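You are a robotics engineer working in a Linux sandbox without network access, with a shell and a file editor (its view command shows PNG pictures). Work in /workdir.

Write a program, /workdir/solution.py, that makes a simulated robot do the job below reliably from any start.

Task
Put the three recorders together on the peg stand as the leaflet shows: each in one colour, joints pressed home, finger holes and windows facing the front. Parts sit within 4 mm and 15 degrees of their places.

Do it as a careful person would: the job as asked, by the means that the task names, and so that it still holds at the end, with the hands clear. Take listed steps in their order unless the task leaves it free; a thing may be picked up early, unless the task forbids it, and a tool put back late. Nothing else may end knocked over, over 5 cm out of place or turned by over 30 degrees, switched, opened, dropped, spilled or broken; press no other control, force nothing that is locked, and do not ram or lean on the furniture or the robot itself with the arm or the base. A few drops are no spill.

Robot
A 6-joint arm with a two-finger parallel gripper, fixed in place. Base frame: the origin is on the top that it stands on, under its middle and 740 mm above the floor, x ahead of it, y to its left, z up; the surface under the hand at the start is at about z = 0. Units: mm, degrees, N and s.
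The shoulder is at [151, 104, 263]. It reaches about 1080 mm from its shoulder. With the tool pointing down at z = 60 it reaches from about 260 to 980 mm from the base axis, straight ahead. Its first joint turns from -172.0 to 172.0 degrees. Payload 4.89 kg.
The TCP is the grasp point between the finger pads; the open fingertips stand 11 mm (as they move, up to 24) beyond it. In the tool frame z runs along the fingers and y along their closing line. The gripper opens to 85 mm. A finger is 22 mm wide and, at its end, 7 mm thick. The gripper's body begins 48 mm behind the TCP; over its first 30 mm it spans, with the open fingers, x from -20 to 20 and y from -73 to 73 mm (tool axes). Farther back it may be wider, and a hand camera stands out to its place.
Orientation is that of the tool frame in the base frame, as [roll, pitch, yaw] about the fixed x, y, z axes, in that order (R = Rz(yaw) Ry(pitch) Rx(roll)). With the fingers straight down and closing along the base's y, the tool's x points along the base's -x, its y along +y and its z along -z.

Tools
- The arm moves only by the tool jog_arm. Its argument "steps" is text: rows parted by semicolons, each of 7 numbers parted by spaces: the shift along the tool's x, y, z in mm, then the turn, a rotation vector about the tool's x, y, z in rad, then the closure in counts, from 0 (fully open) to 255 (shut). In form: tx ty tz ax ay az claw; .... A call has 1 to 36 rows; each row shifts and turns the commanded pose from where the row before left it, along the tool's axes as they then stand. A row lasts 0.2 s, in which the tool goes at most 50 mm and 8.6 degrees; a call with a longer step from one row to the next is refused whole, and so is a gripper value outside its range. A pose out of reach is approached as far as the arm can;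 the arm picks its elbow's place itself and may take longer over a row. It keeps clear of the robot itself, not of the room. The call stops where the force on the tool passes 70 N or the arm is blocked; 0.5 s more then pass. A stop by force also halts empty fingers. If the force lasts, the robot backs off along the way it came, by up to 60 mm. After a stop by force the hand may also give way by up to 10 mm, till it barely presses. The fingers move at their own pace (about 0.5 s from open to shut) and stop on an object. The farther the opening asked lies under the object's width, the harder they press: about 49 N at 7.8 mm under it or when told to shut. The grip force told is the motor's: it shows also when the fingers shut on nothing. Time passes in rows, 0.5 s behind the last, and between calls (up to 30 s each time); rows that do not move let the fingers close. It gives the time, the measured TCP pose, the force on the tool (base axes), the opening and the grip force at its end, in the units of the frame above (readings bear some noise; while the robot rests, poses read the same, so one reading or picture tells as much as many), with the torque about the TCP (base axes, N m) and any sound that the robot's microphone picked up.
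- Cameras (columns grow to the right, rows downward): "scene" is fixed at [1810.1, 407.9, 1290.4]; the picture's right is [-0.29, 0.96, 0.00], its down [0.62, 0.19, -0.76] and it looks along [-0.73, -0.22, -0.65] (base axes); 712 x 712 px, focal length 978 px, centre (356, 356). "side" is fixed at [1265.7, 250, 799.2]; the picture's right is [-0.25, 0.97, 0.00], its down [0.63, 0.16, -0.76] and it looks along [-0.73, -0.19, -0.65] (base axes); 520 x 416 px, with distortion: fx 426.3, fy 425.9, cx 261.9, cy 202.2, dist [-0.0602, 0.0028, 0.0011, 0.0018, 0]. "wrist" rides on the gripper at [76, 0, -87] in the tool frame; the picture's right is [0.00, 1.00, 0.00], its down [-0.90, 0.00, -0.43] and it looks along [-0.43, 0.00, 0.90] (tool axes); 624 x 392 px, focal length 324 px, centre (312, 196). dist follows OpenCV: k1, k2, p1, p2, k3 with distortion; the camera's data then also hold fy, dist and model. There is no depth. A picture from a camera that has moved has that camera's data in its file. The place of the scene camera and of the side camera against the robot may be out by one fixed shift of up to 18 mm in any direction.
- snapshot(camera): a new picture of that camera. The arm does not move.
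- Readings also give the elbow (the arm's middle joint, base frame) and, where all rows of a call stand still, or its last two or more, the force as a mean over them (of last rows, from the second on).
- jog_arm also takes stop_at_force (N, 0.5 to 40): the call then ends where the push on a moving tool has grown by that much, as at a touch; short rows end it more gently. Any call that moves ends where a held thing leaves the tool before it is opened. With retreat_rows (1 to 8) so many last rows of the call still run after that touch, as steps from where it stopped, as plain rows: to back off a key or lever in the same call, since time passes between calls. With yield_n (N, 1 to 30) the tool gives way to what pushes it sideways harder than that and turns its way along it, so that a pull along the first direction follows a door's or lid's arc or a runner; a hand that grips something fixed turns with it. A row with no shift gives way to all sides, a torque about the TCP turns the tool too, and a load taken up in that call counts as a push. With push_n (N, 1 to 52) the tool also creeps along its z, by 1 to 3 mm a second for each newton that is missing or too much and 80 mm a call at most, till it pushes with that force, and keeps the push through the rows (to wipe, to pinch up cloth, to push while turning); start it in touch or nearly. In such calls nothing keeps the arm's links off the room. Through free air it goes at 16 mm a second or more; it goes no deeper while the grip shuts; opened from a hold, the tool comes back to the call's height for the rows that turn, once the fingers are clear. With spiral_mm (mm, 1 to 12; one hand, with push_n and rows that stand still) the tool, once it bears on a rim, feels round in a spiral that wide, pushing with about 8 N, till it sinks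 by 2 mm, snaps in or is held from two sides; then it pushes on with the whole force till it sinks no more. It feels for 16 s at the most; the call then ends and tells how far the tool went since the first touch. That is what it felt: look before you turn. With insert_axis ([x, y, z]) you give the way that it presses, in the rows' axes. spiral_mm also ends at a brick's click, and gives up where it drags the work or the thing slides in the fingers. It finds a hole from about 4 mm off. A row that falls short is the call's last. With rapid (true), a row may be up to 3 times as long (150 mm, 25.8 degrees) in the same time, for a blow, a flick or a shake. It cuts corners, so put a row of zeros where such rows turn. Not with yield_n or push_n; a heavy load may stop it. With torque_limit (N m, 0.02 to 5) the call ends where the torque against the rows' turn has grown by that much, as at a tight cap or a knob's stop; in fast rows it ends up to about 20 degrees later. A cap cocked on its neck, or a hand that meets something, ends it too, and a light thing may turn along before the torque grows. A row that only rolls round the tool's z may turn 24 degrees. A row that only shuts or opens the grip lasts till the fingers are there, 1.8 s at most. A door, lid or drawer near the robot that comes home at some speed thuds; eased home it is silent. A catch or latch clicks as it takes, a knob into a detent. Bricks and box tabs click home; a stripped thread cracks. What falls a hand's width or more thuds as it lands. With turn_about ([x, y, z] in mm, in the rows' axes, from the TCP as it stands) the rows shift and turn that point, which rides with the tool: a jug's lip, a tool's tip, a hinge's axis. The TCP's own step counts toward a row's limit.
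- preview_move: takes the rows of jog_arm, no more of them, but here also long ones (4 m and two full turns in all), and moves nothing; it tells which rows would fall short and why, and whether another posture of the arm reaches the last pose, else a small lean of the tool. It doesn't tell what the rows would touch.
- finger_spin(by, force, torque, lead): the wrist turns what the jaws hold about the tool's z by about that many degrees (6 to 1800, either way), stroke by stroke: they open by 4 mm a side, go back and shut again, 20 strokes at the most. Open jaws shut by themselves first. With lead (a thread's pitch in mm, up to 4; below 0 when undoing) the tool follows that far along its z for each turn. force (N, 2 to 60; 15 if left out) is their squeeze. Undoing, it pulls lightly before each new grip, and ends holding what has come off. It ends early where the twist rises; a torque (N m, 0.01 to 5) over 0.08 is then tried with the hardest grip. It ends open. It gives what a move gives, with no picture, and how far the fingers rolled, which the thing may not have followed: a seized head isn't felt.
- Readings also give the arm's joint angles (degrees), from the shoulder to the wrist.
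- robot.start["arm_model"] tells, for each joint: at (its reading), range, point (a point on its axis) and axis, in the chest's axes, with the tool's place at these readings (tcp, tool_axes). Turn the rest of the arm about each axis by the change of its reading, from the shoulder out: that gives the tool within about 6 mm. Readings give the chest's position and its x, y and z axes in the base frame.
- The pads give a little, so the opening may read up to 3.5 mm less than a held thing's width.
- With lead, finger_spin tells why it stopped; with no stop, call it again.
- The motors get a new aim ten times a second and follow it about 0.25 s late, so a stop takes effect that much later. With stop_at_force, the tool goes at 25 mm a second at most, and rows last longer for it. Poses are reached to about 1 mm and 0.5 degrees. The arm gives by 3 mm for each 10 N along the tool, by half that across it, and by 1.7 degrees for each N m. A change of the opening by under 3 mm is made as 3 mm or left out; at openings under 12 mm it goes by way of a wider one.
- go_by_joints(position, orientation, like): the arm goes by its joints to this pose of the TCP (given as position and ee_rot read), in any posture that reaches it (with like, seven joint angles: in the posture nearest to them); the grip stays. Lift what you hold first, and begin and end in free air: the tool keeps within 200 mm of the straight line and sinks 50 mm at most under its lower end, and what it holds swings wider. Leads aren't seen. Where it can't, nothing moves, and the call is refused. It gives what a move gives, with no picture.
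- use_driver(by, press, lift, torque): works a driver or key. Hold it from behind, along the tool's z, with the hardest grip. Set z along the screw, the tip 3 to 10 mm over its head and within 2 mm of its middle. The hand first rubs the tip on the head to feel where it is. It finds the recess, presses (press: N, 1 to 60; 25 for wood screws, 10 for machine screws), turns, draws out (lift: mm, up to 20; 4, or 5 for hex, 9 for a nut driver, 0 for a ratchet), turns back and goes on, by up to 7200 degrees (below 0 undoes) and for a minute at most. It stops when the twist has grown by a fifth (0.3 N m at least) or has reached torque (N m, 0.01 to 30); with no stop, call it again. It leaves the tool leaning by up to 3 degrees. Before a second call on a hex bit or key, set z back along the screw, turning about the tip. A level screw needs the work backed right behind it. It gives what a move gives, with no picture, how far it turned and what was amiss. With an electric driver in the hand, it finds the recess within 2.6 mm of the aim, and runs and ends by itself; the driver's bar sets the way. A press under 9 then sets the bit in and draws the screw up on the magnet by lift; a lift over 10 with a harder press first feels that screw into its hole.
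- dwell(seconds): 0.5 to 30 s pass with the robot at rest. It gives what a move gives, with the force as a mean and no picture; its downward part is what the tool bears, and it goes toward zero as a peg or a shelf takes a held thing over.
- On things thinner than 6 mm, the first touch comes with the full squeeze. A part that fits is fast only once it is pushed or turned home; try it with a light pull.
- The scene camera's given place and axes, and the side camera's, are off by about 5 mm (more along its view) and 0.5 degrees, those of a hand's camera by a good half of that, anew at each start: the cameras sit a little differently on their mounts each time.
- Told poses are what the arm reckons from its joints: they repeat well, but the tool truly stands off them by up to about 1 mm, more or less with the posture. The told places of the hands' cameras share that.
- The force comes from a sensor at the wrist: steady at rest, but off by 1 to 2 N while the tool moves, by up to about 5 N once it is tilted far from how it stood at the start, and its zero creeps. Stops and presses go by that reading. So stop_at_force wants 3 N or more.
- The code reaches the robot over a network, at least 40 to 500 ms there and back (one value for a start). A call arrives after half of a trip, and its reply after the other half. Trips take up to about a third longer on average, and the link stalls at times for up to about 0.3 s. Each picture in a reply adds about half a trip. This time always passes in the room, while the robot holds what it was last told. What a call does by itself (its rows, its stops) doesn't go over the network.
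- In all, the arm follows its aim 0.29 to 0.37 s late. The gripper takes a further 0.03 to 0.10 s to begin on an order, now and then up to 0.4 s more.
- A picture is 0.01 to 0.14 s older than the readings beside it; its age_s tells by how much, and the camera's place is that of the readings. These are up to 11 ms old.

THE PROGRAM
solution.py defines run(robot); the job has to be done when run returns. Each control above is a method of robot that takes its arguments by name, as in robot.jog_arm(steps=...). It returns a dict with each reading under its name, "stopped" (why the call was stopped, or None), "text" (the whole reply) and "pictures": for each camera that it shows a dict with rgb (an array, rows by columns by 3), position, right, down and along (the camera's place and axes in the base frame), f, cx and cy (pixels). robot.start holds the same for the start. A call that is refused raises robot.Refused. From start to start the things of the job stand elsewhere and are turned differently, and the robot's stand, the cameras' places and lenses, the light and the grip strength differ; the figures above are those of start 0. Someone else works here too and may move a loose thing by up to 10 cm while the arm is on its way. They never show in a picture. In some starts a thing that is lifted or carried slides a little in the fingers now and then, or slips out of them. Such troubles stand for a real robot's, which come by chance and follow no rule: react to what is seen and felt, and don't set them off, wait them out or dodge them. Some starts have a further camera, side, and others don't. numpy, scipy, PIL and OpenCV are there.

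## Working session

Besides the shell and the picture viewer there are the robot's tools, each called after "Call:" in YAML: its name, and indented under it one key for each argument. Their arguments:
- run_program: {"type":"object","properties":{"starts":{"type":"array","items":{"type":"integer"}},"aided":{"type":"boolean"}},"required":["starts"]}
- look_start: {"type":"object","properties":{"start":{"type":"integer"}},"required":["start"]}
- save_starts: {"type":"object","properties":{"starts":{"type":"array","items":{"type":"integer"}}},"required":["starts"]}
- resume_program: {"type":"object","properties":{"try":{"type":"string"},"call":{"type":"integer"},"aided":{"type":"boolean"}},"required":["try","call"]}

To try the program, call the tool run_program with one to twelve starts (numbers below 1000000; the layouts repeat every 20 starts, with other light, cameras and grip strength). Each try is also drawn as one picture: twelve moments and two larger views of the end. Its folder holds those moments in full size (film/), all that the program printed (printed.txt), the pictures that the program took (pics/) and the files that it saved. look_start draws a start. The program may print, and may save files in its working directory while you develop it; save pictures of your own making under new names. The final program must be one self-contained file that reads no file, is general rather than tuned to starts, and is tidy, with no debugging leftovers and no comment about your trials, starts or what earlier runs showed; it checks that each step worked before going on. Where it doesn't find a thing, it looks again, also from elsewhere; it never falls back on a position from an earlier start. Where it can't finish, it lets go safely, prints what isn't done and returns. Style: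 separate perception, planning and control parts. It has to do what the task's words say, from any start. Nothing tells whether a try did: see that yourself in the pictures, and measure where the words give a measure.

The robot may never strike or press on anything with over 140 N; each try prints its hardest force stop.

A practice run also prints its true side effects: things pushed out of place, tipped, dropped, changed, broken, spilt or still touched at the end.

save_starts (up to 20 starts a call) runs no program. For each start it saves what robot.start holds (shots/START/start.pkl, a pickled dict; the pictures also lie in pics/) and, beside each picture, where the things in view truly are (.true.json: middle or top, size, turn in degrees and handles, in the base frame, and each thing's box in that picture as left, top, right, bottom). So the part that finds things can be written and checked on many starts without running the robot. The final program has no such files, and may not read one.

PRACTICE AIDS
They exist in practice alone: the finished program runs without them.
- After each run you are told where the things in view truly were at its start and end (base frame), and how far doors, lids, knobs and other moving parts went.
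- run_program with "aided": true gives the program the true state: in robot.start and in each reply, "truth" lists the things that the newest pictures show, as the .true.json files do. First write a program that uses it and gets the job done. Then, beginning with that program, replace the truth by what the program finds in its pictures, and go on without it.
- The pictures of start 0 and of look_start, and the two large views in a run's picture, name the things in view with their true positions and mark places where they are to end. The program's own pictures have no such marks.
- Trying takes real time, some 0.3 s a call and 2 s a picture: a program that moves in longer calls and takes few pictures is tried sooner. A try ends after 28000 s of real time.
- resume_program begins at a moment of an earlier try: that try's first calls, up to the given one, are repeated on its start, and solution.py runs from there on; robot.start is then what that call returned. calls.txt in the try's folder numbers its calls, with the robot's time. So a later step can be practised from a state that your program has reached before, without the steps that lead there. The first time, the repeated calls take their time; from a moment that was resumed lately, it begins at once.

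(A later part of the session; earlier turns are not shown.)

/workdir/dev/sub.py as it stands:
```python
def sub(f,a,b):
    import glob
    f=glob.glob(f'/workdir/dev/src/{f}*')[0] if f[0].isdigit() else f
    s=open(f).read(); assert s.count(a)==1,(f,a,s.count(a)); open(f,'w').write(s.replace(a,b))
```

```bash
cd /workdir; cut -c1-200 runs/010_start0/log.txt | head -150
```

```text
[2 t5] STAND [461.8 164.6   0. ] yaw-56 tilt0.0
[12 t27] boards ['[ 424.7 -148.2   -0.2] yaw31 tilt0.4', '[680.5 389.7  -0. ] yaw49 tilt0.6'] 0.3s
[22 t51] boards ['[ 424.6 -148.    -0.4] yaw31 tilt0.1', '[680.5 389.7  -0. ] yaw49 tilt0.6'] 0.2s
[22 t51] joints 5.3s 
    ivory foot joint [ 405.8 -115.7   12. ] yaw1 tilt0.0 front=True ERR[-0.2  0.3  0. ] y-0 T0 
    blue foot joint [465.8 -79.4  12. ] yaw-94 tilt0.0 front=True ERR[0.8 0.6 0. ] y-0 T0 
    red middle joint [ 384.1 -215.7   11.9] yaw-30 tilt0.0 front=True ERR[ 0.1  0.3 -0.1] y-1 T0 
    blue middle joint [ 444.1 -179.3   11.9] yaw-113 tilt0.0 front=True ERR[ 0.1 -0.3 -0.1] y1 T0 
    red head joint [ 504.1 -143.    11.7] yaw-8 tilt0.1 front=False ERR[ 0.1  0.  -0.3] y1 T0 
    ivory head joint [662.8 313.2  12. ] yaw-20 tilt0.3 front=False ERR[0.1 0.5 0. ] y-4 T0 
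    missing 3
[33 t94] boards ['[679.5 389.1  -0.2] yaw49 tilt0.2', '[ 424.6 -148.    -0.4] yaw31 tilt0.1'] 0.2s
[33 t94] joints 1.9s 
    red foot joint [606.8 361.6  11.9] yaw-106 tilt0.0 front=True ERR[-0.2  0.6 -0.1] y0 T0 
    ivory middle joint [754.4 419.4  12. ] yaw5 tilt0.0 front=True ERR[ 0.4  0.4 -0. ] y1 T0 
    blue head joint [652.6 415.1  11.9] yaw-82 tilt0.0 front=True ERR[ 0.6  1.1 -0.1] y-1 T0 
    missing 0
[33 t94] grasp red foot joint tcp[-0. -0. 54.] az30 lean12 0.6s
[37 t109] sight red foot joint [606.8 361.1  12. ] yaw-105 tilt0.0 s0.98 True ERR[-0.2  0.1 -0. ] y1 T0
[39 t111] sight red foot joint [606.7 361.1  11.8] yaw-105 tilt0.0 s0.94 True ERR[-0.3  0.1 -0.2] y1 T0
[44 t118]    lower [43.  6.] False F [0.  0.4 0.4] gap46.0 [-0.   0.2 -0.8]  
[45 t119]    shut [] None F [-0.3  0.3  0.8] gap27.6 [-0.   0.2 -0.5]  
[49 t130] held red foot joint True s0.87 dots1 [-0.3  0.   1.2] [-0.   1.8 -0.1] ERR[ 0.6 -0.3  0. ] y1 T0 -> ERR[-0.8  0.3 -1.1] y1 T0
[52 t136]    lower [22.  4.] True F [0.1 0.  1.2] gap27.6 short68.8  
[53 t139]    lower [68.8 25. ] False F [-6.5 -1.  16.5] gap27.6 short4.7  
[54 t140]    bear_down [3.] None F [-6.2 -1.  16.1] gap27.6 short1.3  
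[55 t141]    bear_down [3.] None F [-6.6 -1.1 16.2] gap27.6 short-1.7  
[56 t142]    bear_down [3.] None F [-9.1 -0.8 24.6] gap27.6 short-1.9  
[57 t144]    bear_down [-7.5] None F [-2.9 -1.3  1.8] gap27.6 short-1.9  
[61 t149] mounted red foot joint [-0.9  0.9 -1.1] turn 0.7 s0.86 ERR[ 0.3 -0.1 -1. ] y1 T2
[61 t149] grasp ivory foot joint tcp[-0. -0. 54.] az78 lean12 0.3s
[64 t160] sight ivory foot joint [ 405.7 -116.    12.1] yaw1 tilt0.0 s1.00 True ERR[-0.3  0.   0.1] y-0 T0
[66 t162] sight ivory foot joint [ 406.  -115.9   12. ] yaw3 tilt0.0 s0.99 True ERR[0.  0.1 0. ] y2 T0
[69 t167]    lower [43.  6.] False F [ 0.2 -0.8  0.4] gap46.0 [ 0.3 -0.1 -0.7]  
[70 t169]    shut [] None F [ 0.4 -0.9  0.6] gap27.1 [ 0.3 -0.1 -0.7]  
[73 t178] held ivory foot joint True s0.92 dots2 [ 0.1  0.3 -0.6] [-0.1 -1.3  0.9] ERR[0.  0.4 0.1] y1 T1 -> ERR[0.9 0.5 0.7] y-0 T1
[76 t183]    lower [22.  4.] True F [ 0.1 -0.5  1.2] gap27.1 short71.1  
[77 t186]    lower [71.1 25. ] False F [ 0.7 -0.2 12.5] gap27.1 short3.5  
[78 t187]    bear_down [3.] None F [ 0.1  0.  13.9] gap27.1 short0.9  
[79 t188]    bear_down [3.] None F [-1.3 -0.4 20.8] gap27.1 short0.8  
[80 t190]    bear_down [3.] None F [-2.9 -0.5 29.5] gap27.1 short0.8  
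[81 t191]    bear_down [-9.1] None F [3.8 0.6 3.3] gap27.1 short0.8  
[86 t207] mounted ivory foot joint [ 0.6 -0.3  0.2] turn -2.2 s0.90 ERR[ 0.5  0.3 -0. ] y-1 T1
[86 t207] grasp blue foot joint tcp[ 0.  0. 54.] az180 lean-0 0.1s
[89 t216] sight blue foot joint [465.9 -79.4  12.1] yaw-94 tilt0.0 s0.97 True ERR[0.9 0.6 0.1] y-0 T0
[91 t218] sight blue foot joint [465.9 -79.2  12. ] yaw-94 tilt0.0 s0.97 True ERR[0.9 0.8 0. ] y-0 T0
[96 t225]    lower [43.  6.] False F [ 0.1 -0.6  0.3] gap46.8 [ 0.4  0.3 -0.6]  
[97 t227]    shut [] None F [ 0.4 -0.4  0.5] gap27.6 [ 0.3  0.4 -0.6]  
[100 t235] held blue foot joint True s0.83 dots1 [-0.3  0.6  0.8] [-0.4 -0.1 -1.1] ERR[-0.3  0.6  0.2] y-0 T1 -> ERR[ 0.1  0.5 -0.6] y1 T1
[105 t242]    lower [22.  4.] True F [ 0.2 -0.1  0.8] gap27.6 short70.1  
[106 t246]    lower [70.1 25. ] False F [-1.   0.7 12.7] gap27.6 short4.6  
[107 t247]    bear_down [3.] None F [-1.8  3.  13.1] gap27.6 short1.8  
[108 t248]    bear_down [3.] None F [-1.9  3.4 14.6] gap27.6 short-0.6  
[109 t250]    bear_down [3.] None F [-4.4  2.7 23. ] gap27.6 short-0.6  
[110 t251]    bear_down [-7.1] None F [1.  3.9 4.4] gap27.6 short-0.6  
[114 t262] mounted blue foot joint [-0.1  0.3 -0.5] turn -0.9 s0.88 ERR[-0.2  0.7  0. ] y0 T0
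[114 t262] grasp red middle joint tcp[  0.   0. 122.] az12 lean-0 0.1s
[117 t274] sight red middle joint [ 384.3 -215.7   11.9] yaw-30 tilt0.0 s0.94 True ERR[ 0.3  0.3 -0.1] y-1 T0
[119 t276] sight red middle joint [ 384.2 -216.    11.9] yaw-30 tilt0.0 s0.94 True ERR[ 0.2 -0.  -0.1] y-1 T0
[124 t284]    lower [81.  6.] False F [-0.2  0.   0.3] gap46.0 [-0.3 -0.4 -0. ]  
[125 t286]    shut [] None F [-0.5 -0.1  0.9] gap22.8 [-0.2 -0.5  0.3]  
[129 t300] held red middle joint True s0.90 dots3 [-0.2  0.4  0.9] [-0.1  0.1  0.5] ERR[-0.1  0.8 -0.4] y-1 T0 -> ERR[-0.5  0.9 -1.2] y-1 T0
[132 t307]    lower [35.  4.] True F [-0.4 -0.1  0.6] gap22.8 short10.5  
[133 t308]    lower [10.5 25. ] False F [-3.4 -0.8 13.9] gap22.8 short3.7  
[134 t309]    bear_down [3.] None F [-2.2 -0.4  8.8] gap22.8 short-0.6 snap 
[135 t310]    bear_down [-2.1] None F [-1.  -0.6  3.8] gap22.8 short-0.6  
[139 t318] mounted red middle joint [-0.7  2.3 -1. ] turn -2.5 s0.84 ERR[-0.7  1.  -1. ] y-1 T0
[139 t318] grasp ivory middle joint tcp[  0.   0. 122.] az0 lean-0 0.1s
[142 t333] sight ivory middle joint [754.2 419.2  12.1] yaw4 tilt0.0 s0.97 True ERR[0.2 0.2 0.1] y-0 T0
[144 t334] sight ivory middle joint [754.3 419.2  12.1] yaw4 tilt0.0 s0.98 True ERR[0.3 0.2 0.1] y-0 T0
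[146 t340]    lower [81.  6.] False F [0.1 0.  0.2] gap46.4 [-0.4  0.1  1.5]  
[147 t341]    shut [] None F [-0.1 -0.2  1.1] gap23.2 [-0.4  0.1  1.7]  
[151 t354] held ivory middle joint True s0.90 dots3 [-1.4 -0.7  0.5] [ 0.3 -0.6 -1.4] ERR[ 0.4 -0.7 -0.5] y-0 T0 -> ERR[ 0.4 -0.  -1.1] y1 T0
[153 t361]    lower [35.  4.] True F [ 0.1 -0.3  1.4] gap23.2 short10.5  
[154 t362]    lower [10.5 25. ] False F [-1.3  0.4 11.6] gap23.2 short4.3  
[155 t363]    bear_down [3.] None F [-2.4 -0.5 16. ] gap23.2 short3.3  
[156 t364]    bear_down [3.] None F [-1.2  0.4 12.8] gap23.2 short-0.8 snap 
[157 t365]    bear_down [-3.6] None F [0.4 0.2 5.5] gap23.2 short-0.8  
[158 t366]    bear_down [-1.1] None F [0.3 0.  3.1] gap23.2 short-0.7  
[162 t374] mounted ivory middle joint [-0.2  0.3 -0.2] turn -2.1 s0.81 ERR[0.5 0.3 0. ] y0 T0
[162 t374] grasp blue middle joint tcp[  0.   0. 122.] az0 lean-0 0.1s
[164 t380] sight blue middle joint [ 444.5 -179.4   12. ] yaw-114 tilt0.0 s0.78 True ERR[ 0.5 -0.4 -0. ] y0 T0
[166 t381] sight blue middle joint [ 444.4 -179.3   11.9] yaw-114 tilt0.0 s0.76 True ERR[ 0.4 -0.3 -0.1] y-0 T0
[170 t389]    lower [81.  6.] False F [-0.3 -0.3  0.5] gap46.0 [ 0.7 -0.7 -0.8]  
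[171 t390]    shut [] None F [-0.3 -0.1  0.8] gap23.2 [ 0.6 -0.7 -0.6]  
[174 t400] held blue middle joint True s0.48 dots3 [-0.6 -1.1 -0.2] [ 0.4 -0.5  3.9] ERR[-1.1 -0.4  0.6] y-1 T0 -> ERR[-0.6 -0.2  0.8] y-4 T0
[177 t407]    lower [35.  4.] True F [0.3 0.  1.3] gap23.2 short11.6  
[178 t408]    lower [11.6 25. ] False F [-2.6  0.7 13.1] gap23.2 short5.3  
[179 t410]    bear_down [3.] None F [-1.9  0.6 17.3] gap23.2 short4.4  
[180 t411]    bear_down [3.] None F [-1.7  1.  16.4] gap23.2 short0.3 snap 
[181 t412]    bear_down [-4.8] None F [-0.1  0.4  5.3] gap23.2 short0.3  
[182 t413]    bear_down [-1.] None F [0.  0.2 3.1] gap23.2 short0.4  
[186 t421] mounted blue middle joint [-1.3  1.9 -1. ] turn 3.3 s0.83 ERR[-0.2 -0.3 -0. ] y-5 T0
[189 t433] sight red head joint [ 504.6 -143.1   12.1] yaw-9 tilt0.0 s0.87 True ERR[ 0.6 -0.1  0.1] y-0 T0
[189 t433] grasp red head joint tcp[ 0.  0. 82.] az0 lean-0 0.0s
[191 t436] sight red head joint [ 504.2 -143.2   12.3] yaw-9 tilt0.0 s0.88 True ERR[ 0.2 -0.2  0.3] y-0 T0
[193 t437] sight red head joint [ 504.4 -143.2   12.2] yaw-9 tilt0.0 s0.87 True ERR[ 0.4 -0.2  0.2] y-0 T0
[198 t446]    lower [81.  6.] False F [ 0.2 -0.2  0.7] gap46.0 [ 0.6 -0.  -0.2]  
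[199 t447]    shut [] None F [-0.6  0.   4. ] gap30.4 [ 0.7 -0.1  0.1]  
[203 t461] held red head joint True s0.81 dots3 [-0.8  0.   1.4] [-0.  -0.4  1.6] ERR[-0.  -0.8  0.1] y-1 T0 -> ERR[-0.2 -0.5 -1.3] y-2 T0
[208 t469]    lower [22.  4.] True F [ 0.5 -0.4  0.9] gap30.4 short11.1  
[209 t470]    lower [11.1 25. ] False F [-0.6  0.1 11.1] gap30.4 short4.5  
[210 t471]    bear_down [3.] None F [-0.5  0.1 16.2] gap30.4 short3.3  
[211 t472]    bear_down [3.] None F [-0.4  0.1 13.7] gap30.4 short-1.0 snap 
[212 t474]    bear_down [-4.2] None F [ 0.3 -0.2  1.1] gap30.4 short-1.3  
[216 t481] mounted red head joint [-0.2 -0.4  0.1] turn 3.6 s0.86 ERR[ 0.3 -0.1  0. ] y-3 T0
[219 t494] sight ivory head joint [663.3 313.6  12.2] yaw-17 tilt0.0 s0.88 True ERR[0.3 0.6 0.2] y-1 T0
[219 t494] grasp ivory head joint tcp[ 0.  0. 82.] az0 lean-0 0.0s
[222 t507] sight ivory head joint [663.  312.9  12.3] yaw-17 tilt0.0 s0.92 True ERR[ 0.  -0.1  0.3] y-1 T0
[224 t509] sight ivory head joint [663.2 313.2  12.2] yaw-17 tilt0.0 s0.87 True ERR[0.2 0.2 0.2] y-1 T0
[229 t518]    lower [81.  6.] False F [-0.1 -0.4  0.7] gap46.4 [-0.1 -0.6 -1. ]  
[230 t520]    shut [] None F [-0.1 -0.2  0.9] gap30.4 [-0.1 -0.5 -0.6]  
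[233 t528] held ivory head joint True s0.90 dots3 [ 0.6  0.3 -2.4] [-0.2  0.5  2.3] ERR[ 1.3 -0.6  0.5] y-1 T0 -> ERR[ 1.2 -0.7  2.8] y-4 T0
[237 t535]    lower [22.  4.] True F [-0.4  0.1  1.1] gap30.4 short14.3  
[238 t536]    lower [14.3 25. ] False F [-0.5 -0.6 17.6] gap30.8 short7.0  
[239 t537]    bear_down [3.] None F [-0.6 -0.6 22.5] gap31.2 short6.1  
[240 t538]    bear_down [3.] None F [-0.6 -0.4 18.6] gap31.2 short1.8 snap 
[241 t540]    bear_down [-5.6] None F [-0.2 -0.8  7.1] gap30.4 short2.1  
[242 t541]    bear_down [-1.6] None F [ 0.1 -0.3  2.7] gap30.4 short2.1  
[246 t548] mounted ivory head joint [ 2.9 -1.3  1.5] turn -5.5 s0.68 ERR[0.6 0.3 0. ] y-4 T0
[246 t548] grasp blue head joint tcp[-0.  0. 82.] az6 lean12 0.2s
[249 t558] sight blue head joint [652.3 414.1  12.1] yaw-82 tilt0.0 s0.75 True ERR[0.3 0.1 0.1] y-1 T0
[251 t559] sight blue head joint [652.6 414.1  12. ] yaw-82 tilt0.0 s0.77 True ERR[0.6 0.1 0. ] y-1 T0
[256 t568]    lower [81.  6.] False F [-0.5  0.5  0.3] gap45.6 [ 0.2  0.6 -0.7]  
[257 t569]    shut [] None F [-0.3  0.4  1.2] gap30.4 [ 0.3  0.4 -0.3]  
[260 t575] held blue head joint True s0.44 dots2 [-0.7  0.2  1.2] [ 0.  -0.4  0.8] ERR[0.1 0.1 0. ] y-0 T1 -> ERR[-0.2  0.5 -1. ] y-1 T1
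[265 t584]    lower [22.  4.] True F [-0.3  0.6  1.2] gap30.4 short11.1  
[266 t585]    lower [11.1 25. ] False F [-0.7  0.4 11.9] gap30.4 short4.9  
[267 t586]    bear_down [3.] None F [-1.   0.7 17. ] gap30.4 short4.4  
[268 t587]    bear_down [3.] None F [-1.3  1.1 23.1] gap30.8 short3.5  
[269 t588]    bear_down [3.] None F [-1.5  0.7 27.8] gap31.2 short2.7  
[270 t589]    bear_down [3.] None F [-0.8  0.4 22.7] gap30.8 short-1.9 snap 
[271 t591]    bear_down [-7.] None F [-0.1  0.7  8. ] gap30.4 short-1.8  
[272 t592]    bear_down [-1.9] None F [0.3 0.5 3.4] gap30.4 short-1.7  
[276 t598] mounted blue head joint [-1.   1.6 -1.6] turn 0.2 s0.79 ERR[-0.2  0.7  0. ] y-1 T0
[276 t598] END [] [ 0.6  1.3 -0.5  0.3  0.3  0.1]
```

View /workdir/runs/010_start0/film.png

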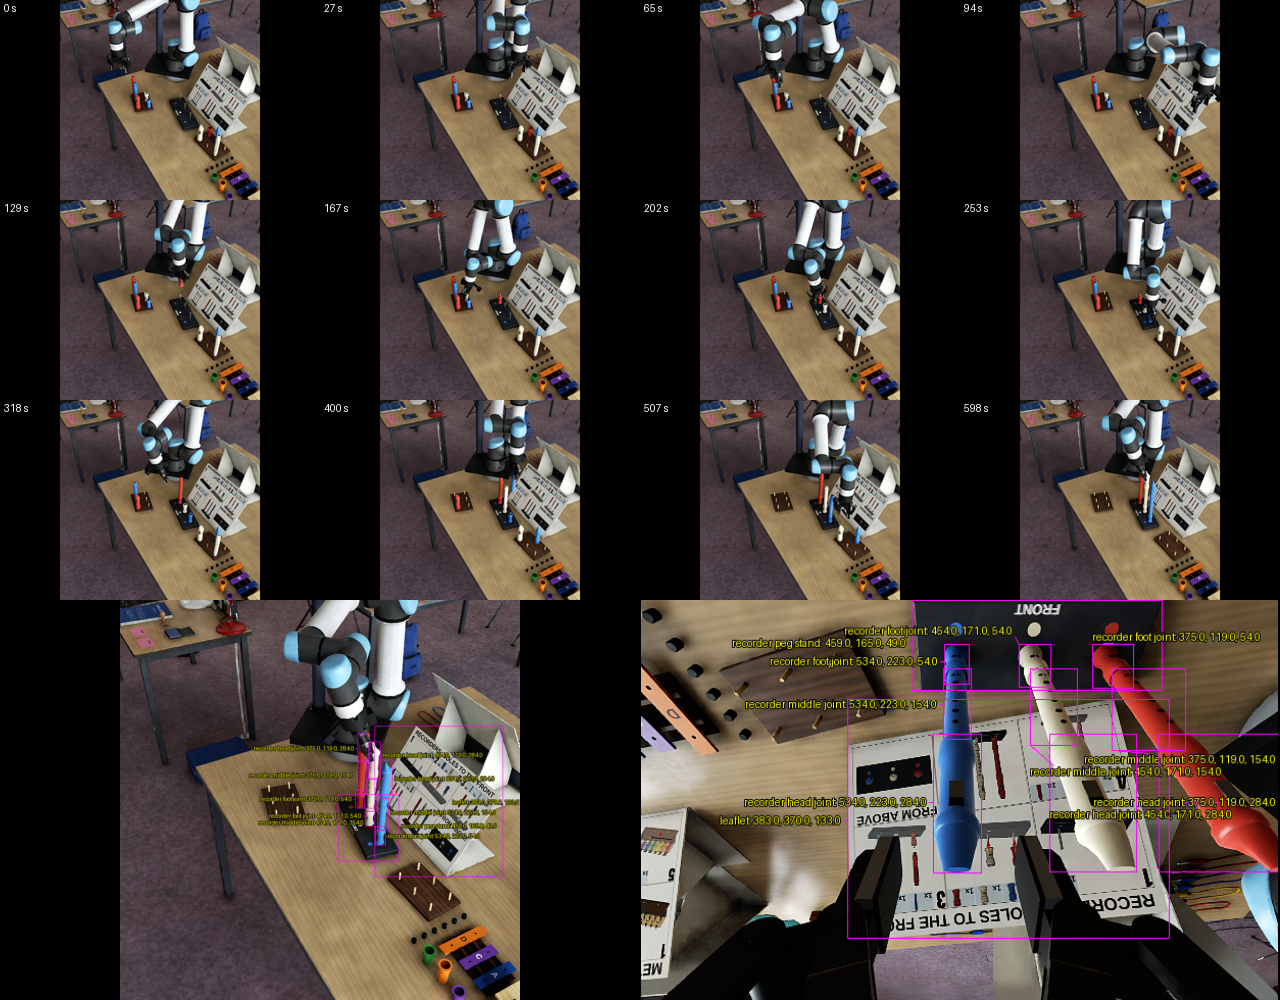

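Call:
run_program:
  starts: [1,2,3,4,5,7,8,9,10,11,12,14]
  aided: true

```text
start 1: the program ran to its end; ended at 526 s after 224 calls; force stops 0; side effects: none; picture: runs/011_start1/film.png
truly, at the start (base frame, mm): recorder peg stand middle [412.0, -408.0, 49.0], turned 47.0 degrees; recorder foot joint middle [477.0, -186.0, 43.0], turned 41.0 degrees; recorder foot joint middle [344.0, -737.0, 43.0], turned 148.0 degrees; recorder foot joint middle [347.0, -667.0, 43.0], turned 53.0 degrees; recorder middle joint middle [416.0, -809.0, 96.0], turned 118.0 degrees; recorder head joint middle [421.0, -669.0, 76.0], turned 138.0 degrees; recorder middle joint middle [510.0, -31.0, 96.0], turned 151.0 degrees; recorder head joint middle [549.0, -147.0, 26.0], turned -109.0 degrees; recorder middle joint middle [418.0, -739.0, 96.0], turned 33.0 degrees; recorder head joint middle [458.0, -119.0, 76.0], turned 66.0 degrees; drying board middle [493.0, -109.0, 21.0], turned 106.0 degrees; leaflet middle [145.0, -375.0, 133.0], turned 89.0 degrees; pin cap middle [380.0, 40.0, 7.0], turned 90.0 degrees; pin cap middle [415.0, 40.0, 7.0], turned 90.0 degrees; pin cap middle [345.0, 40.0, 7.0], turned 90.0 degrees; pin cap middle [450.0, 40.0, 7.0], turned 90.0 degrees
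truly, at the end (base frame, mm): recorder peg stand middle [412.0, -408.0, 49.0], turned 47.0 degrees; recorder foot joint middle [341.0, -472.0, 54.0], turned 48.0 degrees; recorder foot joint middle [406.0, -402.0, 54.0], turned 42.0 degrees; recorder foot joint middle [471.0, -333.0, 54.0], turned 46.0 degrees; recorder middle joint middle [342.0, -472.0, 154.0], turned 46.0 degrees; recorder head joint middle [421.0, -669.0, 76.0], turned 138.0 degrees; recorder middle joint middle [406.0, -402.0, 154.0], turned 47.0 degrees; recorder head joint middle [549.0, -146.0, 26.0], turned -103.0 degrees; recorder middle joint middle [471.0, -331.0, 154.0], turned 48.0 degrees; recorder head joint middle [458.0, -119.0, 76.0], turned 66.0 degrees; drying board middle [493.0, -109.0, 21.0], turned 106.0 degrees; pin cap middle [485.0, 40.0, 7.0], turned 90.0 degrees; pin cap middle [450.0, 40.0, 7.0], turned 90.0 degrees; pin cap middle [415.0, 40.0, 7.0], turned 90.0 degrees; pin cap middle [380.0, 40.0, 7.0], turned 90.0 degrees; resonator tube middle [490.0, 108.0, 26.0], turned 90.0 degrees
ivory head joint: it lies where the hand cannot take it
ivory head joint: it is no longer where it was

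start 2: the program ran to its end; ended at 146 s after 49 calls; force stops 0; side effects: none; picture: runs/011_start2/film.png
truly, at the start (base frame, mm): recorder peg stand middle [353.0, -352.0, 49.0], turned -85.0 degrees; recorder foot joint middle [521.0, -152.0, 43.0], turned -7.0 degrees; recorder foot joint middle [337.0, -709.0, 43.0], turned 150.0 degrees; recorder foot joint middle [337.0, -639.0, 43.0], turned 55.0 degrees; recorder middle joint middle [411.0, -780.0, 96.0], turned 120.0 degrees; recorder head joint middle [411.0, -640.0, 76.0], turned 140.0 degrees; recorder middle joint middle [658.0, -73.0, 96.0], turned 103.0 degrees; recorder head joint middle [552.0, -168.0, 26.0], turned 167.0 degrees; recorder middle joint middle [411.0, -710.0, 96.0], turned 35.0 degrees; recorder head joint middle [456.0, 9.0, 16.0], turned 128.0 degrees; leaflet middle [136.0, -365.0, 133.0], turned 89.0 degrees
truly, at the end (base frame, mm): recorder peg stand middle [353.0, -352.0, 49.0], turned -85.0 degrees; recorder foot joint middle [521.0, -152.0, 43.0], turned -7.0 degrees; recorder foot joint middle [337.0, -709.0, 43.0], turned 150.0 degrees; recorder foot joint middle [337.0, -639.0, 43.0], turned 55.0 degrees; recorder middle joint middle [411.0, -780.0, 96.0], turned 120.0 degrees; recorder head joint middle [411.0, -640.0, 76.0], turned 140.0 degrees; recorder middle joint middle [658.0, -73.0, 96.0], turned 103.0 degrees; recorder head joint middle [552.0, -168.0, 26.0], turned 167.0 degrees; recorder middle joint middle [411.0, -710.0, 96.0], turned 35.0 degrees; recorder head joint middle [456.0, 9.0, 16.0], turned 128.0 degrees; patch chart middle [-86.0, -440.0, 170.0], turned -90.0 degrees; leaflet middle [136.0, -365.0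, 133.0], turned 89.0 degrees; patch bay middle [-245.0, -440.0, 50.0], turned -90.0 degrees

start 3: the program ran to its end; ended at 822 s after 312 calls; force stops 0; side effects: none; picture: runs/011_start3/film.png
truly, at the start (base frame, mm): recorder peg stand middle [563.0, 130.0, 49.0], turned 153.0 degrees; recorder foot joint middle [619.0, 310.0, 43.0], turned -147.0 degrees; recorder foot joint middle [336.0, -95.0, 43.0], turned 119.0 degrees; recorder foot joint middle [372.0, -35.0, 43.0], turned 24.0 degrees; recorder middle joint middle [364.0, -193.0, 96.0], turned 89.0 degrees; recorder head joint middle [435.0, -73.0, 76.0], turned 109.0 degrees; recorder middle joint middle [762.0, 370.0, 96.0], turned 88.0 degrees; recorder head joint middle [649.0, 225.0, 15.0], turned -120.0 degrees; recorder middle joint middle [400.0, -133.0, 96.0], turned 4.0 degrees; recorder head joint middle [661.0, 376.0, 76.0], turned 3.0 degrees
truly, at the end (base frame, mm): recorder peg stand middle [564.0, 130.0, 49.0], turned 153.0 degrees; recorder foot joint middle [645.0, 80.0, 54.0], turned 152.0 degrees; recorder foot joint middle [560.0, 123.0, 54.0], turned 150.0 degrees; recorder foot joint middle [475.0, 166.0, 54.0], turned 154.0 degrees; recorder middle joint middle [645.0, 80.0, 154.0], turned 154.0 degrees; recorder head joint middle [645.0, 80.0, 284.0], turned 151.0 degrees; recorder middle joint middle [560.0, 123.0, 154.0], turned 151.0 degrees; recorder head joint middle [649.0, 225.0, 15.0], turned -120.0 degrees; recorder middle joint middle [475.0, 166.0, 154.0], turned 153.0 degrees; recorder head joint middle [475.0, 166.0, 284.0], turned 154.0 degrees; leaflet middle [395.0, 401.0, 133.0], turned 52.0 degrees; drying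 board middle [686.0, 349.0, 21.0], turned 43.0 degrees
ivory head joint: it lies where the hand cannot take it
ivory head joint: it lies where the hand cannot take it
ivory head joint: it lies where the hand cannot take it
ivory head joint: it lies where the hand cannot take it
ivory head joint: it lies where the hand cannot take it
ivory head joint: it lies where the hand cannot take it
ivory head joint: it lies where the hand cannot take it
ivory head joint: it lies where the hand cannot take it
ivory head joint: it lies where the hand cannot take it
ivory head joint: it lies where the hand cannot take it
ivory head joint: it lies where the hand cannot take it
ivory head joint: it lies where the hand cannot take it

start 4: the program ran to its end; ended at 955 s after 393 calls; force stops 0; side effects: none; picture: runs/011_start4/film.png
truly, at the start (base frame, mm): recorder peg stand middle [537.0, -413.0, 49.0], turned 8.0 degrees; recorder foot joint middle [393.0, -283.0, 43.0], turned 32.0 degrees; recorder foot joint middle [392.0, -696.0, 43.0], turned 149.0 degrees; recorder foot joint middle [393.0, -626.0, 43.0], turned 54.0 degrees; recorder middle joint middle [464.0, -768.0, 96.0], turned 119.0 degrees; recorder head joint middle [467.0, -628.0, 76.0], turned 139.0 degrees; recorder middle joint middle [449.0, -135.0, 96.0], turned 142.0 degrees; recorder head joint middle [465.0, -257.0, 26.0], turned 15.0 degrees; recorder middle joint middle [466.0, -698.0, 96.0], turned 34.0 degrees; recorder head joint middle [385.0, -213.0, 76.0], turned 57.0 degrees; drying board middle [421.0, -209.0, 21.0], turned 97.0 degrees; pin cap middle [515.0, 40.0, 7.0], turned 90.0 degrees; pin cap middle [550.0, 40.0, 7.0], turned 90.0 degrees; pin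 cap middle [480.0, 40.0, 7.0], turned 90.0 degrees; pin cap middle [585.0, 40.0, 7.0], turned 90.0 degrees; pin cap middle [445.0, 40.0, 7.0], turned 90.0 degrees
truly, at the end (base frame, mm): recorder peg stand middle [471.0, -392.0, 49.0], turned 8.0 degrees; recorder foot joint middle [376.0, -398.0, 54.0], turned 5.0 degrees; recorder foot joint middle [470.0, -385.0, 54.0], turned 8.0 degrees; recorder foot joint middle [565.0, -371.0, 54.0], turned 11.0 degrees; recorder middle joint middle [377.0, -399.0, 154.0], turned 16.0 degrees; recorder head joint middle [467.0, -628.0, 76.0], turned 139.0 degrees; recorder middle joint middle [469.0, -385.0, 154.0], turned 20.0 degrees; recorder head joint middle [465.0, -254.0, 26.0], turned 95.0 degrees; recorder middle joint middle [565.0, -371.0, 154.0], turned 8.0 degrees; recorder head joint middle [384.0, -213.0, 76.0], turned 57.0 degrees; drying board middle [421.0, -209.0, 21.0], turned 97.0 degrees; pin cap middle [445.0, 40.0, 7.0], turned 90.0 degrees; pin cap middle [410.0, 40.0, 7.0], turned 90.0 degrees; pin cap middle [480.0, 40.0, 7.0], turned 90.0 degrees; pin cap middle [515.0, 40.0, 7.0], turned 90.0 degrees; pin cap middle [550.0, 40.0, 7.0], turned 90.0 degrees
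ivory foot joint: the hand met something on its way down
ivory foot joint: the hand met something on its way down
ivory foot joint: the hand met something on its way down
ivory middle joint: it is no longer where it was
ivory head joint: it is no longer where it was

start 5: the program ran to its end; ended at 183 s after 59 calls; force stops 0; side effects: none; picture: runs/011_start5/film.png
truly, at the start (base frame, mm): recorder peg stand middle [513.0, 175.0, 49.0], turned 45.0 degrees; recorder foot joint middle [773.0, 124.0, 43.0], turned 3.0 degrees; recorder foot joint middle [443.0, -164.0, 43.0], turned -47.0 degrees; recorder foot joint middle [509.0, -117.0, 43.0], turned -13.0 degrees; recorder middle joint middle [408.0, -238.0, 96.0], turned 52.0 degrees; recorder head joint middle [537.0, -185.0, 76.0], turned 72.0 degrees; recorder middle joint middle [893.0, 227.0, 96.0], turned 113.0 degrees; recorder head joint middle [842.0, 117.0, 28.0], turned 105.0 degrees; recorder middle joint middle [473.0, -212.0, 96.0], turned -33.0 degrees; recorder head joint middle [799.0, 189.0, 76.0], turned 28.0 degrees; drying board middle [458.0, -178.0, 21.0], turned 22.0 degrees
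truly, at the end (base frame, mm): recorder peg stand middle [513.0, 175.0, 49.0], turned 45.0 degrees; recorder foot joint middle [773.0, 124.0, 43.0], turned 3.0 degrees; recorder foot joint middle [443.0, -164.0, 43.0], turned -47.0 degrees; recorder foot joint middle [509.0, -117.0, 43.0], turned -13.0 degrees; recorder middle joint middle [408.0, -238.0, 96.0], turned 52.0 degrees; recorder head joint middle [537.0, -185.0, 76.0], turned 72.0 degrees; recorder middle joint middle [893.0, 227.0, 96.0], turned 113.0 degrees; recorder head joint middle [842.0, 117.0, 28.0], turned 105.0 degrees; recorder middle joint middle [473.0, -212.0, 96.0], turned -33.0 degrees; recorder head joint middle [799.0, 189.0, 76.0], turned 28.0 degrees; patch chart middle [158.0, 422.0, 170.0], turned -135.0 degrees; leaflet middle [367.0, 295.0, 133.0], turned 40.0 degrees; patch bay middle [46.0, 534.0, 50.0], turned -135.0 degrees

start 7: the program ran to its end; ended at 219 s after 81 calls; force stops 0; side effects: none; picture: runs/011_start7/film.png
truly, at the start (base frame, mm): recorder peg stand middle [617.0, 78.0, 49.0], turned -39.0 degrees; recorder foot joint middle [793.0, 228.0, 43.0], turned -47.0 degrees; recorder foot joint middle [375.0, -142.0, 43.0], turned 116.0 degrees; recorder foot joint middle [414.0, -84.0, 43.0], turned 21.0 degrees; recorder middle joint middle [396.0, -242.0, 96.0], turned 86.0 degrees; recorder head joint middle [475.0, -126.0, 76.0], turned 106.0 degrees; recorder middle joint middle [949.0, 202.0, 96.0], turned 63.0 degrees; recorder head joint middle [795.0, 160.0, 25.0], turned -45.0 degrees; recorder middle joint middle [436.0, -184.0, 96.0], turned 1.0 degrees; recorder head joint middle [859.0, 250.0, 76.0],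 turned -22.0 degrees; leaflet middle [470.0, 319.0, 133.0], turned 48.0 degrees; patch chart middle [194.0, 386.0, 170.0], turned -135.0 degrees
truly, at the end (base frame, mm): recorder peg stand middle [617.0, 78.0, 49.0], turned -39.0 degrees; recorder foot joint middle [793.0, 228.0, 43.0], turned -47.0 degrees; recorder foot joint middle [375.0, -142.0, 43.0], turned 116.0 degrees; recorder foot joint middle [414.0, -84.0, 43.0], turned 21.0 degrees; recorder middle joint middle [396.0, -242.0, 96.0], turned 86.0 degrees; recorder head joint middle [475.0, -126.0, 76.0], turned 106.0 degrees; recorder middle joint middle [949.0, 202.0, 96.0], turned 63.0 degrees; recorder head joint middle [795.0, 160.0, 25.0], turned -45.0 degrees; recorder middle joint middle [436.0, -184.0, 96.0], turned 1.0 degrees; recorder head joint middle [859.0, 250.0, 76.0], turned -22.0 degrees; patch chart middle [226.0, 404.0, 170.0], turned -130.0 degrees; leaflet middle [470.0, 319.0, 133.0], turned 48.0 degrees; patch bay middle [81.0, 499.0, 50.0], turned -135.0 degrees

start 8: the program ran to its end; ended at 485 s after 201 calls; force stops 0; side effects: none; picture: runs/011_start8/film.png
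truly, at the start (base frame, mm): recorder peg stand middle [445.0, 68.0, 49.0], turned 128.0 degrees; recorder foot joint middle [513.0, 323.0, 43.0], turned -23.0 degrees; recorder foot joint middle [370.0, -161.0, 43.0], turned 79.0 degrees; recorder foot joint middle [436.0, -138.0, 43.0], turned -16.0 degrees; recorder middle joint middle [327.0, -253.0, 96.0], turned 49.0 degrees; recorder head joint middle [463.0, -184.0, 26.0], turned -112.0 degrees; recorder middle joint middle [666.0, 362.0, 96.0], turned 87.0 degrees; recorder head joint middle [562.0, 268.0, 76.0], turned 67.0 degrees; recorder middle joint middle [394.0, -231.0, 96.0], turned -36.0 degrees; recorder head joint middle [565.0, 370.0, 76.0], turned 2.0 degrees; leaflet middle [311.0, 348.0, 133.0], turned 42.0 degrees; drying board middle [590.0, 342.0, 21.0], turned 42.0 degrees; pin cap middle [672.0, 445.0, 7.0], turned 45.0 degrees; pin cap middle [697.0, 421.0, 7.0], turned 45.0 degrees; pin cap middle [721.0, 396.0, 7.0], turned 45.0 degrees; pin cap middle [746.0, 371.0, 7.0], turned 45.0 degrees
truly, at the end (base frame, mm): recorder peg stand middle [445.0, 68.0, 49.0], turned 128.0 degrees; recorder foot joint middle [498.0, -12.0, 54.0], turned 127.0 degrees; recorder foot joint middle [439.0, 63.0, 54.0], turned 128.0 degrees; recorder foot joint middle [380.0, 138.0, 54.0], turned 129.0 degrees; recorder middle joint middle [498.0, -12.0, 154.0], turned 127.0 degrees; recorder head joint middle [464.0, -185.0, 26.0], turned -110.0 degrees; recorder middle joint middle [439.0, 63.0, 155.0], turned 125.0 degrees; recorder head joint middle [563.0, 268.0, 76.0], turned 67.0 degrees; recorder middle joint middle [380.0, 138.0, 154.0], turned 127.0 degrees; recorder head joint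 middle [565.0, 370.0, 76.0], turned 2.0 degrees; drying board middle [382.0, -196.0, 21.0], turned 19.0 degrees
red head joint: it is no longer where it was

start 9: the program ran to its end; ended at 89 s after 29 calls; force stops 0; side effects: none; picture: runs/011_start9/film.png
truly, at the start (base frame, mm): recorder peg stand middle [435.0, 115.0, 49.0], turned 50.0 degrees; recorder foot joint middle [682.0, 199.0, 43.0], turned 4.0 degrees; recorder foot joint middle [455.0, -118.0, 43.0], turned 77.0 degrees; recorder foot joint middle [522.0, -98.0, 43.0], turned -18.0 degrees; recorder middle joint middle [409.0, -209.0, 96.0], turned 47.0 degrees; recorder head joint middle [564.0, -169.0, 25.0], turned 161.0 degrees; recorder middle joint middle [802.0, 304.0, 96.0], turned 114.0 degrees; recorder head joint middle [838.0, 115.0, 16.0], turned 145.0 degrees; recorder middle joint middle [476.0, -189.0, 96.0], turned -38.0 degrees; recorder head joint middle [708.0, 265.0, 76.0], turned 29.0 degrees; leaflet middle [300.0, 291.0, 133.0], turned 36.0 degrees; pin cap middle [742.0, 445.0, 7.0], turned 45.0 degrees; pin cap middle [767.0, 421.0, 7.0], turned 45.0 degrees; pin cap middle [792.0, 396.0, 7.0], turned 45.0 degrees; drying board middle [742.0, 252.0, 21.0], turned 69.0 degrees; pin cap middle [817.0, 371.0, 7.0], turned 45.0 degrees
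truly, at the end (base frame, mm): recorder peg stand middle [435.0, 115.0, 49.0], turned 50.0 degrees; recorder foot joint middle [682.0, 199.0, 43.0], turned 4.0 degrees; recorder foot joint middle [455.0, -118.0, 43.0], turned 77.0 degrees; recorder foot joint middle [522.0, -98.0, 43.0], turned -18.0 degrees; recorder middle joint middle [409.0, -209.0, 96.0], turned 47.0 degrees; recorder head joint middle [564.0, -169.0, 25.0], turned 161.0 degrees; recorder middle joint middle [802.0, 304.0, 96.0], turned 114.0 degrees; recorder head joint middle [838.0, 115.0, 16.0], turned 145.0 degrees; recorder middle joint middle [476.0, -189.0, 96.0], turned -38.0 degrees; recorder head joint middle [708.0, 265.0, 76.0], turned 29.0 degrees; patch chart middle [52.0, 386.0, 170.0], turned -135.0 degrees; leaflet middle [309.0, 298.0, 133.0], turned 36.0 degrees; patch bay middle [-60.0, 499.0, 50.0], turned -135.0 degrees

start 10: the program ran to its end; ended at 1312 s after 467 calls; force stops 0; side effects: none; picture: runs/011_start10/film.png
truly, at the start (base frame, mm): recorder peg stand middle [423.0, -397.0, 49.0], turned 113.0 degrees; recorder foot joint middle [431.0, -161.0, 43.0], turned 28.0 degrees; recorder foot joint middle [431.0, -742.0, 43.0], turned 151.0 degrees; recorder foot joint middle [431.0, -672.0, 43.0], turned 56.0 degrees; recorder middle joint middle [506.0, -811.0, 96.0], turned 121.0 degrees; recorder head joint middle [505.0, -671.0, 76.0], turned 141.0 degrees; recorder middle joint middle [497.0, -17.0, 96.0], turned 138.0 degrees; recorder head joint middle [589.0, -156.0, 16.0], turned 178.0 degrees; recorder middle joint middle [505.0, -741.0, 96.0], turned 36.0 degrees; recorder head joint middle [296.0, -118.0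, 16.0], turned -168.0 degrees; patch chart middle [-36.0, -490.0, 170.0], turned -90.0 degrees; leaflet middle [185.0, -392.0, 133.0], turned 93.0 degrees
truly, at the end (base frame, mm): recorder peg stand middle [423.0, -397.0, 49.0], turned 113.0 degrees; recorder foot joint middle [454.0, -488.0, 54.0], turned 111.0 degrees; recorder foot joint middle [416.0, -401.0, 54.0], turned 113.0 degrees; recorder foot joint middle [431.0, -672.0, 43.0], turned 56.0 degrees; recorder middle joint middle [454.0, -488.0, 154.0], turned 120.0 degrees; recorder head joint middle [505.0, -671.0, 76.0], turned 141.0 degrees; recorder middle joint middle [416.0, -401.0, 154.0], turned 115.0 degrees; recorder head joint middle [589.0, -156.0, 16.0], turned 178.0 degrees; recorder middle joint middle [506.0, -741.0, 96.0], turned 36.0 degrees; recorder head joint middle [296.0, -118.0, 16.0], turned -168.0 degrees; drying board middle [464.0, -89.0, 21.0], turned 93.0 degrees; pin cap middle [585.0, 40.0, 7.0], turned 90.0 degrees; pin cap middle [550.0, 40.0, 7.0], turned 90.0 degrees; pin cap middle [515.0, 40.0, 7.0], turned 90.0 degrees; pin cap middle [480.0, 40.0, 7.0], turned 90.0 degrees; resonator tube middle [590.0, 108.0, 26.0], turned 90.0 degrees
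red foot joint: its holes do not show
ivory foot joint: its holes do not show
blue foot joint: its holes do not show
blue foot joint: its holes do not show
blue foot joint: its holes do not show
blue foot joint: its holes do not show
blue foot joint: its holes do not show
blue foot joint: its holes do not show
ivory head joint: it is no longer where it was

start 11: the program ran to its end; ended at 784 s after 347 calls; force stops 0; side effects: none; picture: runs/011_start11/film.png
truly, at the start (base frame, mm): recorder peg stand middle [563.0, -51.0, 49.0], turned 176.0 degrees; recorder foot joint middle [439.0, 172.0, 43.0], turned 58.0 degrees; recorder foot joint middle [785.0, -218.0, 43.0], turned 162.0 degrees; recorder foot joint middle [770.0, -149.0, 43.0], turned 67.0 degrees; recorder middle joint middle [872.0, -270.0, 96.0], turned 132.0 degrees; recorder head joint middle [842.0, -133.0, 76.0], turned 152.0 degrees; recorder middle joint middle [424.0, 330.0, 96.0], turned 168.0 degrees; recorder head joint middle [500.0, 230.0, 26.0], turned -99.0 degrees; recorder middle joint middle [857.0, -202.0, 96.0], turned 47.0 degrees; recorder head joint middle [401.0, 231.0, 76.0], turned 83.0 degrees; leaflet middle [326.0, -193.0, 133.0], turned 130.0 degrees; drying board middle [432.0, 251.0, 21.0], turned 123.0 degrees
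truly, at the end (base frame, mm): recorder peg stand middle [563.0, -51.0, 49.0], turned 176.0 degrees; recorder foot joint middle [657.0, -66.0, 54.0], turned 172.0 degrees; recorder foot joint middle [563.0, -59.0, 54.0], turned 177.0 degrees; recorder foot joint middle [468.0, -51.0, 54.0], turned 175.0 degrees; recorder middle joint middle [657.0, -66.0, 154.0], turned 174.0 degrees; recorder head joint middle [657.0, -66.0, 284.0], turned 177.0 degrees; recorder middle joint middle [563.0, -59.0, 154.0], turned 176.0 degrees; recorder head joint middle [563.0, -59.0, 284.0], turned 174.0 degrees; recorder middle joint middle [468.0, -52.0, 154.0], turned 173.0 degrees; recorder head joint middle [295.0, 440.0, 16.0], turned 167.0 degrees; resonator tube middle [262.0, 425.0, 26.0], turned 135.0 degrees; resonator tube middle [226.0, 467.0, 35.0], turned 135.0 degrees; tone bar middle [185.0, 338.0, 18.0], turned 135.0 degrees; pin cap middle [265.0, 322.0, 7.0], turned 135.0 degrees; tone bar middle [141.0, 382.0, 18.0], turned 135.0 degrees; pin cap middle [240.0, 297.0, 7.0], turned 135.0 degrees
blue head joint: it is no longer where it was
blue head joint: it is no longer where it was
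blue head joint: the arm fell short of its aim
blue head joint: the arm fell short of its aim
blue head joint: the arm fell short of its aim
blue head joint: the arm fell short of its aim

start 12: the program ran to its end; ended at 171 s after 61 calls; force stops 0; side effects: none; picture: runs/011_start12/film.png
truly, at the start (base frame, mm): recorder peg stand middle [629.0, 94.0, 49.0], turned 3.0 degrees; recorder foot joint middle [727.0, 279.0, 43.0], turned -19.0 degrees; recorder foot joint middle [371.0, -135.0, 43.0], turned 127.0 degrees; recorder foot joint middle [399.0, -70.0, 43.0], turned 32.0 degrees; recorder middle joint middle [411.0, -228.0, 96.0], turned 97.0 degrees; recorder head joint middle [551.0, -155.0, 16.0], turned 139.0 degrees; recorder middle joint middle [878.0, 328.0, 96.0], turned 91.0 degrees; recorder head joint middle [780.0, 227.0, 76.0], turned 71.0 degrees; recorder middle joint middle [438.0, -164.0, 96.0], turned 12.0 degrees; recorder head joint middle [776.0, 329.0, 76.0], turned 6.0 degrees; leaflet middle [512.0, 365.0, 133.0], turned 40.0 degrees; patch chart middle [194.0, 386.0, 170.0], turned -135.0 degrees
truly, at the end (base frame, mm): recorder peg stand middle [629.0, 94.0, 49.0], turned 3.0 degrees; recorder foot joint middle [727.0, 279.0, 43.0], turned -19.0 degrees; recorder foot joint middle [371.0, -135.0, 43.0], turned 127.0 degrees; recorder foot joint middle [399.0, -70.0, 43.0], turned 32.0 degrees; recorder middle joint middle [411.0, -228.0, 96.0], turned 97.0 degrees; recorder head joint middle [551.0, -155.0, 16.0], turned 139.0 degrees; recorder middle joint middle [878.0, 328.0, 96.0], turned 91.0 degrees; recorder head joint middle [780.0, 227.0, 76.0], turned 71.0 degrees;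 recorder middle joint middle [438.0, -164.0, 96.0], turned 12.0 degrees; recorder head joint middle [776.0, 329.0, 76.0], turned 6.0 degrees; patch chart middle [224.0, 404.0, 170.0], turned -130.0 degrees; leaflet middle [512.0, 365.0, 133.0], turned 40.0 degrees; patch bay middle [81.0, 498.0, 50.0], turned -135.0 degrees

start 14: the program ran to its end; ended at 169 s after 55 calls; force stops 0; side effects: none; picture: runs/011_start14/film.png
truly, at the start (base frame, mm): recorder peg stand middle [547.0, 107.0, 49.0], turned 170.0 degrees; recorder foot joint middle [672.0, 279.0, 43.0], turned -77.0 degrees; recorder foot joint middle [364.0, -97.0, 43.0], turned 80.0 degrees; recorder foot joint middle [430.0, -73.0, 43.0], turned -15.0 degrees; recorder middle joint middle [323.0, -190.0, 96.0], turned 50.0 degrees; recorder head joint middle [455.0, -142.0, 76.0], turned 70.0 degrees; recorder middle joint middle [812.0, 309.0, 96.0], turned 81.0 degrees; recorder head joint middle [699.0, 226.0, 76.0], turned 61.0 degrees; recorder middle joint middle [389.0, -166.0, 96.0], turned -35.0 degrees; recorder head joint middle [726.0, 320.0, 27.0], turned 154.0 degrees; drying board middle [376.0, -131.0, 21.0], turned 20.0 degrees
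truly, at the end (base frame, mm): recorder peg stand middle [547.0, 107.0, 49.0], turned 170.0 degrees; recorder foot joint middle [672.0, 279.0, 43.0], turned -77.0 degrees; recorder foot joint middle [364.0, -97.0, 43.0], turned 80.0 degrees; recorder foot joint middle [430.0, -73.0, 43.0], turned -15.0 degrees; recorder middle joint middle [323.0, -190.0, 96.0], turned 50.0 degrees; recorder head joint middle [455.0, -142.0, 76.0], turned 70.0 degrees; recorder middle joint middle [812.0, 309.0, 96.0], turned 81.0 degrees; recorder head joint middle [699.0, 226.0, 76.0], turned 61.0 degrees; recorder middle joint middle [389.0, -166.0, 96.0], turned -35.0 degrees; recorder head joint middle [726.0, 320.0, 27.0], turned 154.0 degrees; patch chart middle [88.0, 422.0, 170.0], turned -135.0 degrees; leaflet middle [375.0, 371.0, 133.0], turned 52.0 degrees
```

```bash
cd /workdir; for s in 1 2 3 4 5 7 8 9 10 11 12 14; do echo "== $s: $(grep -A40 CRASH runs/011_start$s/log.txt | grep -E ' in |Error|Setback:' | sed -E 's/.*, in //' | tail -5 | tr '\n' '>' | cut -c1-220)"; done; grep -E "missing|STAND" runs/011_start*/log.txt | sed 's/runs.011_start//;s/.log.txt//' | tr -s ' ' | tr '\n' ';' | cut -c1-3000
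```

```text
== 1: attempt>stand_up>middle>apply>TypeError: 'NoneType' object is not subscriptable>
== 2: examine>look_around>go>follow><run_path>.Setback: the arm fell short of its aim>
== 3: 
== 4: attempt>stand_up>middle>apply>TypeError: 'NoneType' object is not subscriptable>
== 5: examine>look_around>go>follow><run_path>.Setback: the arm fell short of its aim>
== 7: examine>look_around>go>follow><run_path>.Setback: the arm fell short of its aim>
== 8: attempt>stand_up>middle>apply>TypeError: 'NoneType' object is not subscriptable>
== 9: examine>look_around>go>follow><run_path>.Setback: the arm fell short of its aim>
== 10: attempt>stand_up>middle>apply>TypeError: 'NoneType' object is not subscriptable>
== 11: 
== 12: examine>look_around>go>follow><run_path>.Setback: the arm fell short of its aim>
== 14: examine>look_around>go>follow><run_path>.Setback: the arm fell short of its aim>
1:[6 t15] STAND [ 410.9 -407.6 0. ] yaw-43 tilt0.0;1: missing 3;1: missing 0;10:[8 t18] STAND [ 424.3 -400.9 0. ] yaw23 tilt0.0;10: missing 3;10:[40 t109] STAND [ 310.5 -273.9 0. ] yaw-91 tilt0.0;10: missing 0;10:[44 t124] STAND [ 423.1 -396.5 0. ] yaw23 tilt0.0;10: missing 0;10: missing 0;10: missing 0;10: missing 0;10: missing 0;10: missing 0;10: missing 0;11:[2 t6] STAND [561.2 -52.3 0. ] yaw85 tilt0.0;11: missing 4;11: missing 0;11: missing 0;12:[2 t6] STAND [626.8 96.9 0. ] yaw-87 tilt0.0;12: missing 2;12: missing 1;12: missing 1;12: missing 1;14:[8 t20] STAND [543.8 107.2 0. ] yaw80 tilt0.0;14: missing 2;14: missing 1;14: missing 1;2:[2 t4] STAND [ 352.1 -352.8 0. ] yaw-175 tilt0.0;2: missing 4;2: missing 3;2: missing 3;3:[2 t6] STAND [565.6 134.4 0. ] yaw63 tilt0.0;3: missing 3;3: missing 0;4:[10 t27] STAND [ 541.3 -411.4 0. ] yaw-82 tilt0.0;4: missing 3;4: missing 0;4:[62 t162] STAND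 [ 472. -392.3 0. ] yaw-82 tilt0.0;4: missing 0;4: missing 0;4: missing 0;4: missing 1;4: missing 1;4: missing 0;5:[2 t6] STAND [508.7 174.5 0. ] yaw-45 tilt0.0;5: missing 2;5: missing 1;5: missing 1;5: missing 1;7:[12 t31] STAND [619.1 77.4 0. ] yaw-129 tilt0.0;7: missing 3;7: missing 2;7: missing 1;7: missing 1;7: missing 1;8:[2 t6] STAND [441.6 71. 0. ] yaw38 tilt0.0;8: missing 2;8: missing 0;9:[2 t5] STAND [436. 117.3 0. ] yaw-40 tilt0.0;9: missing 6;
```

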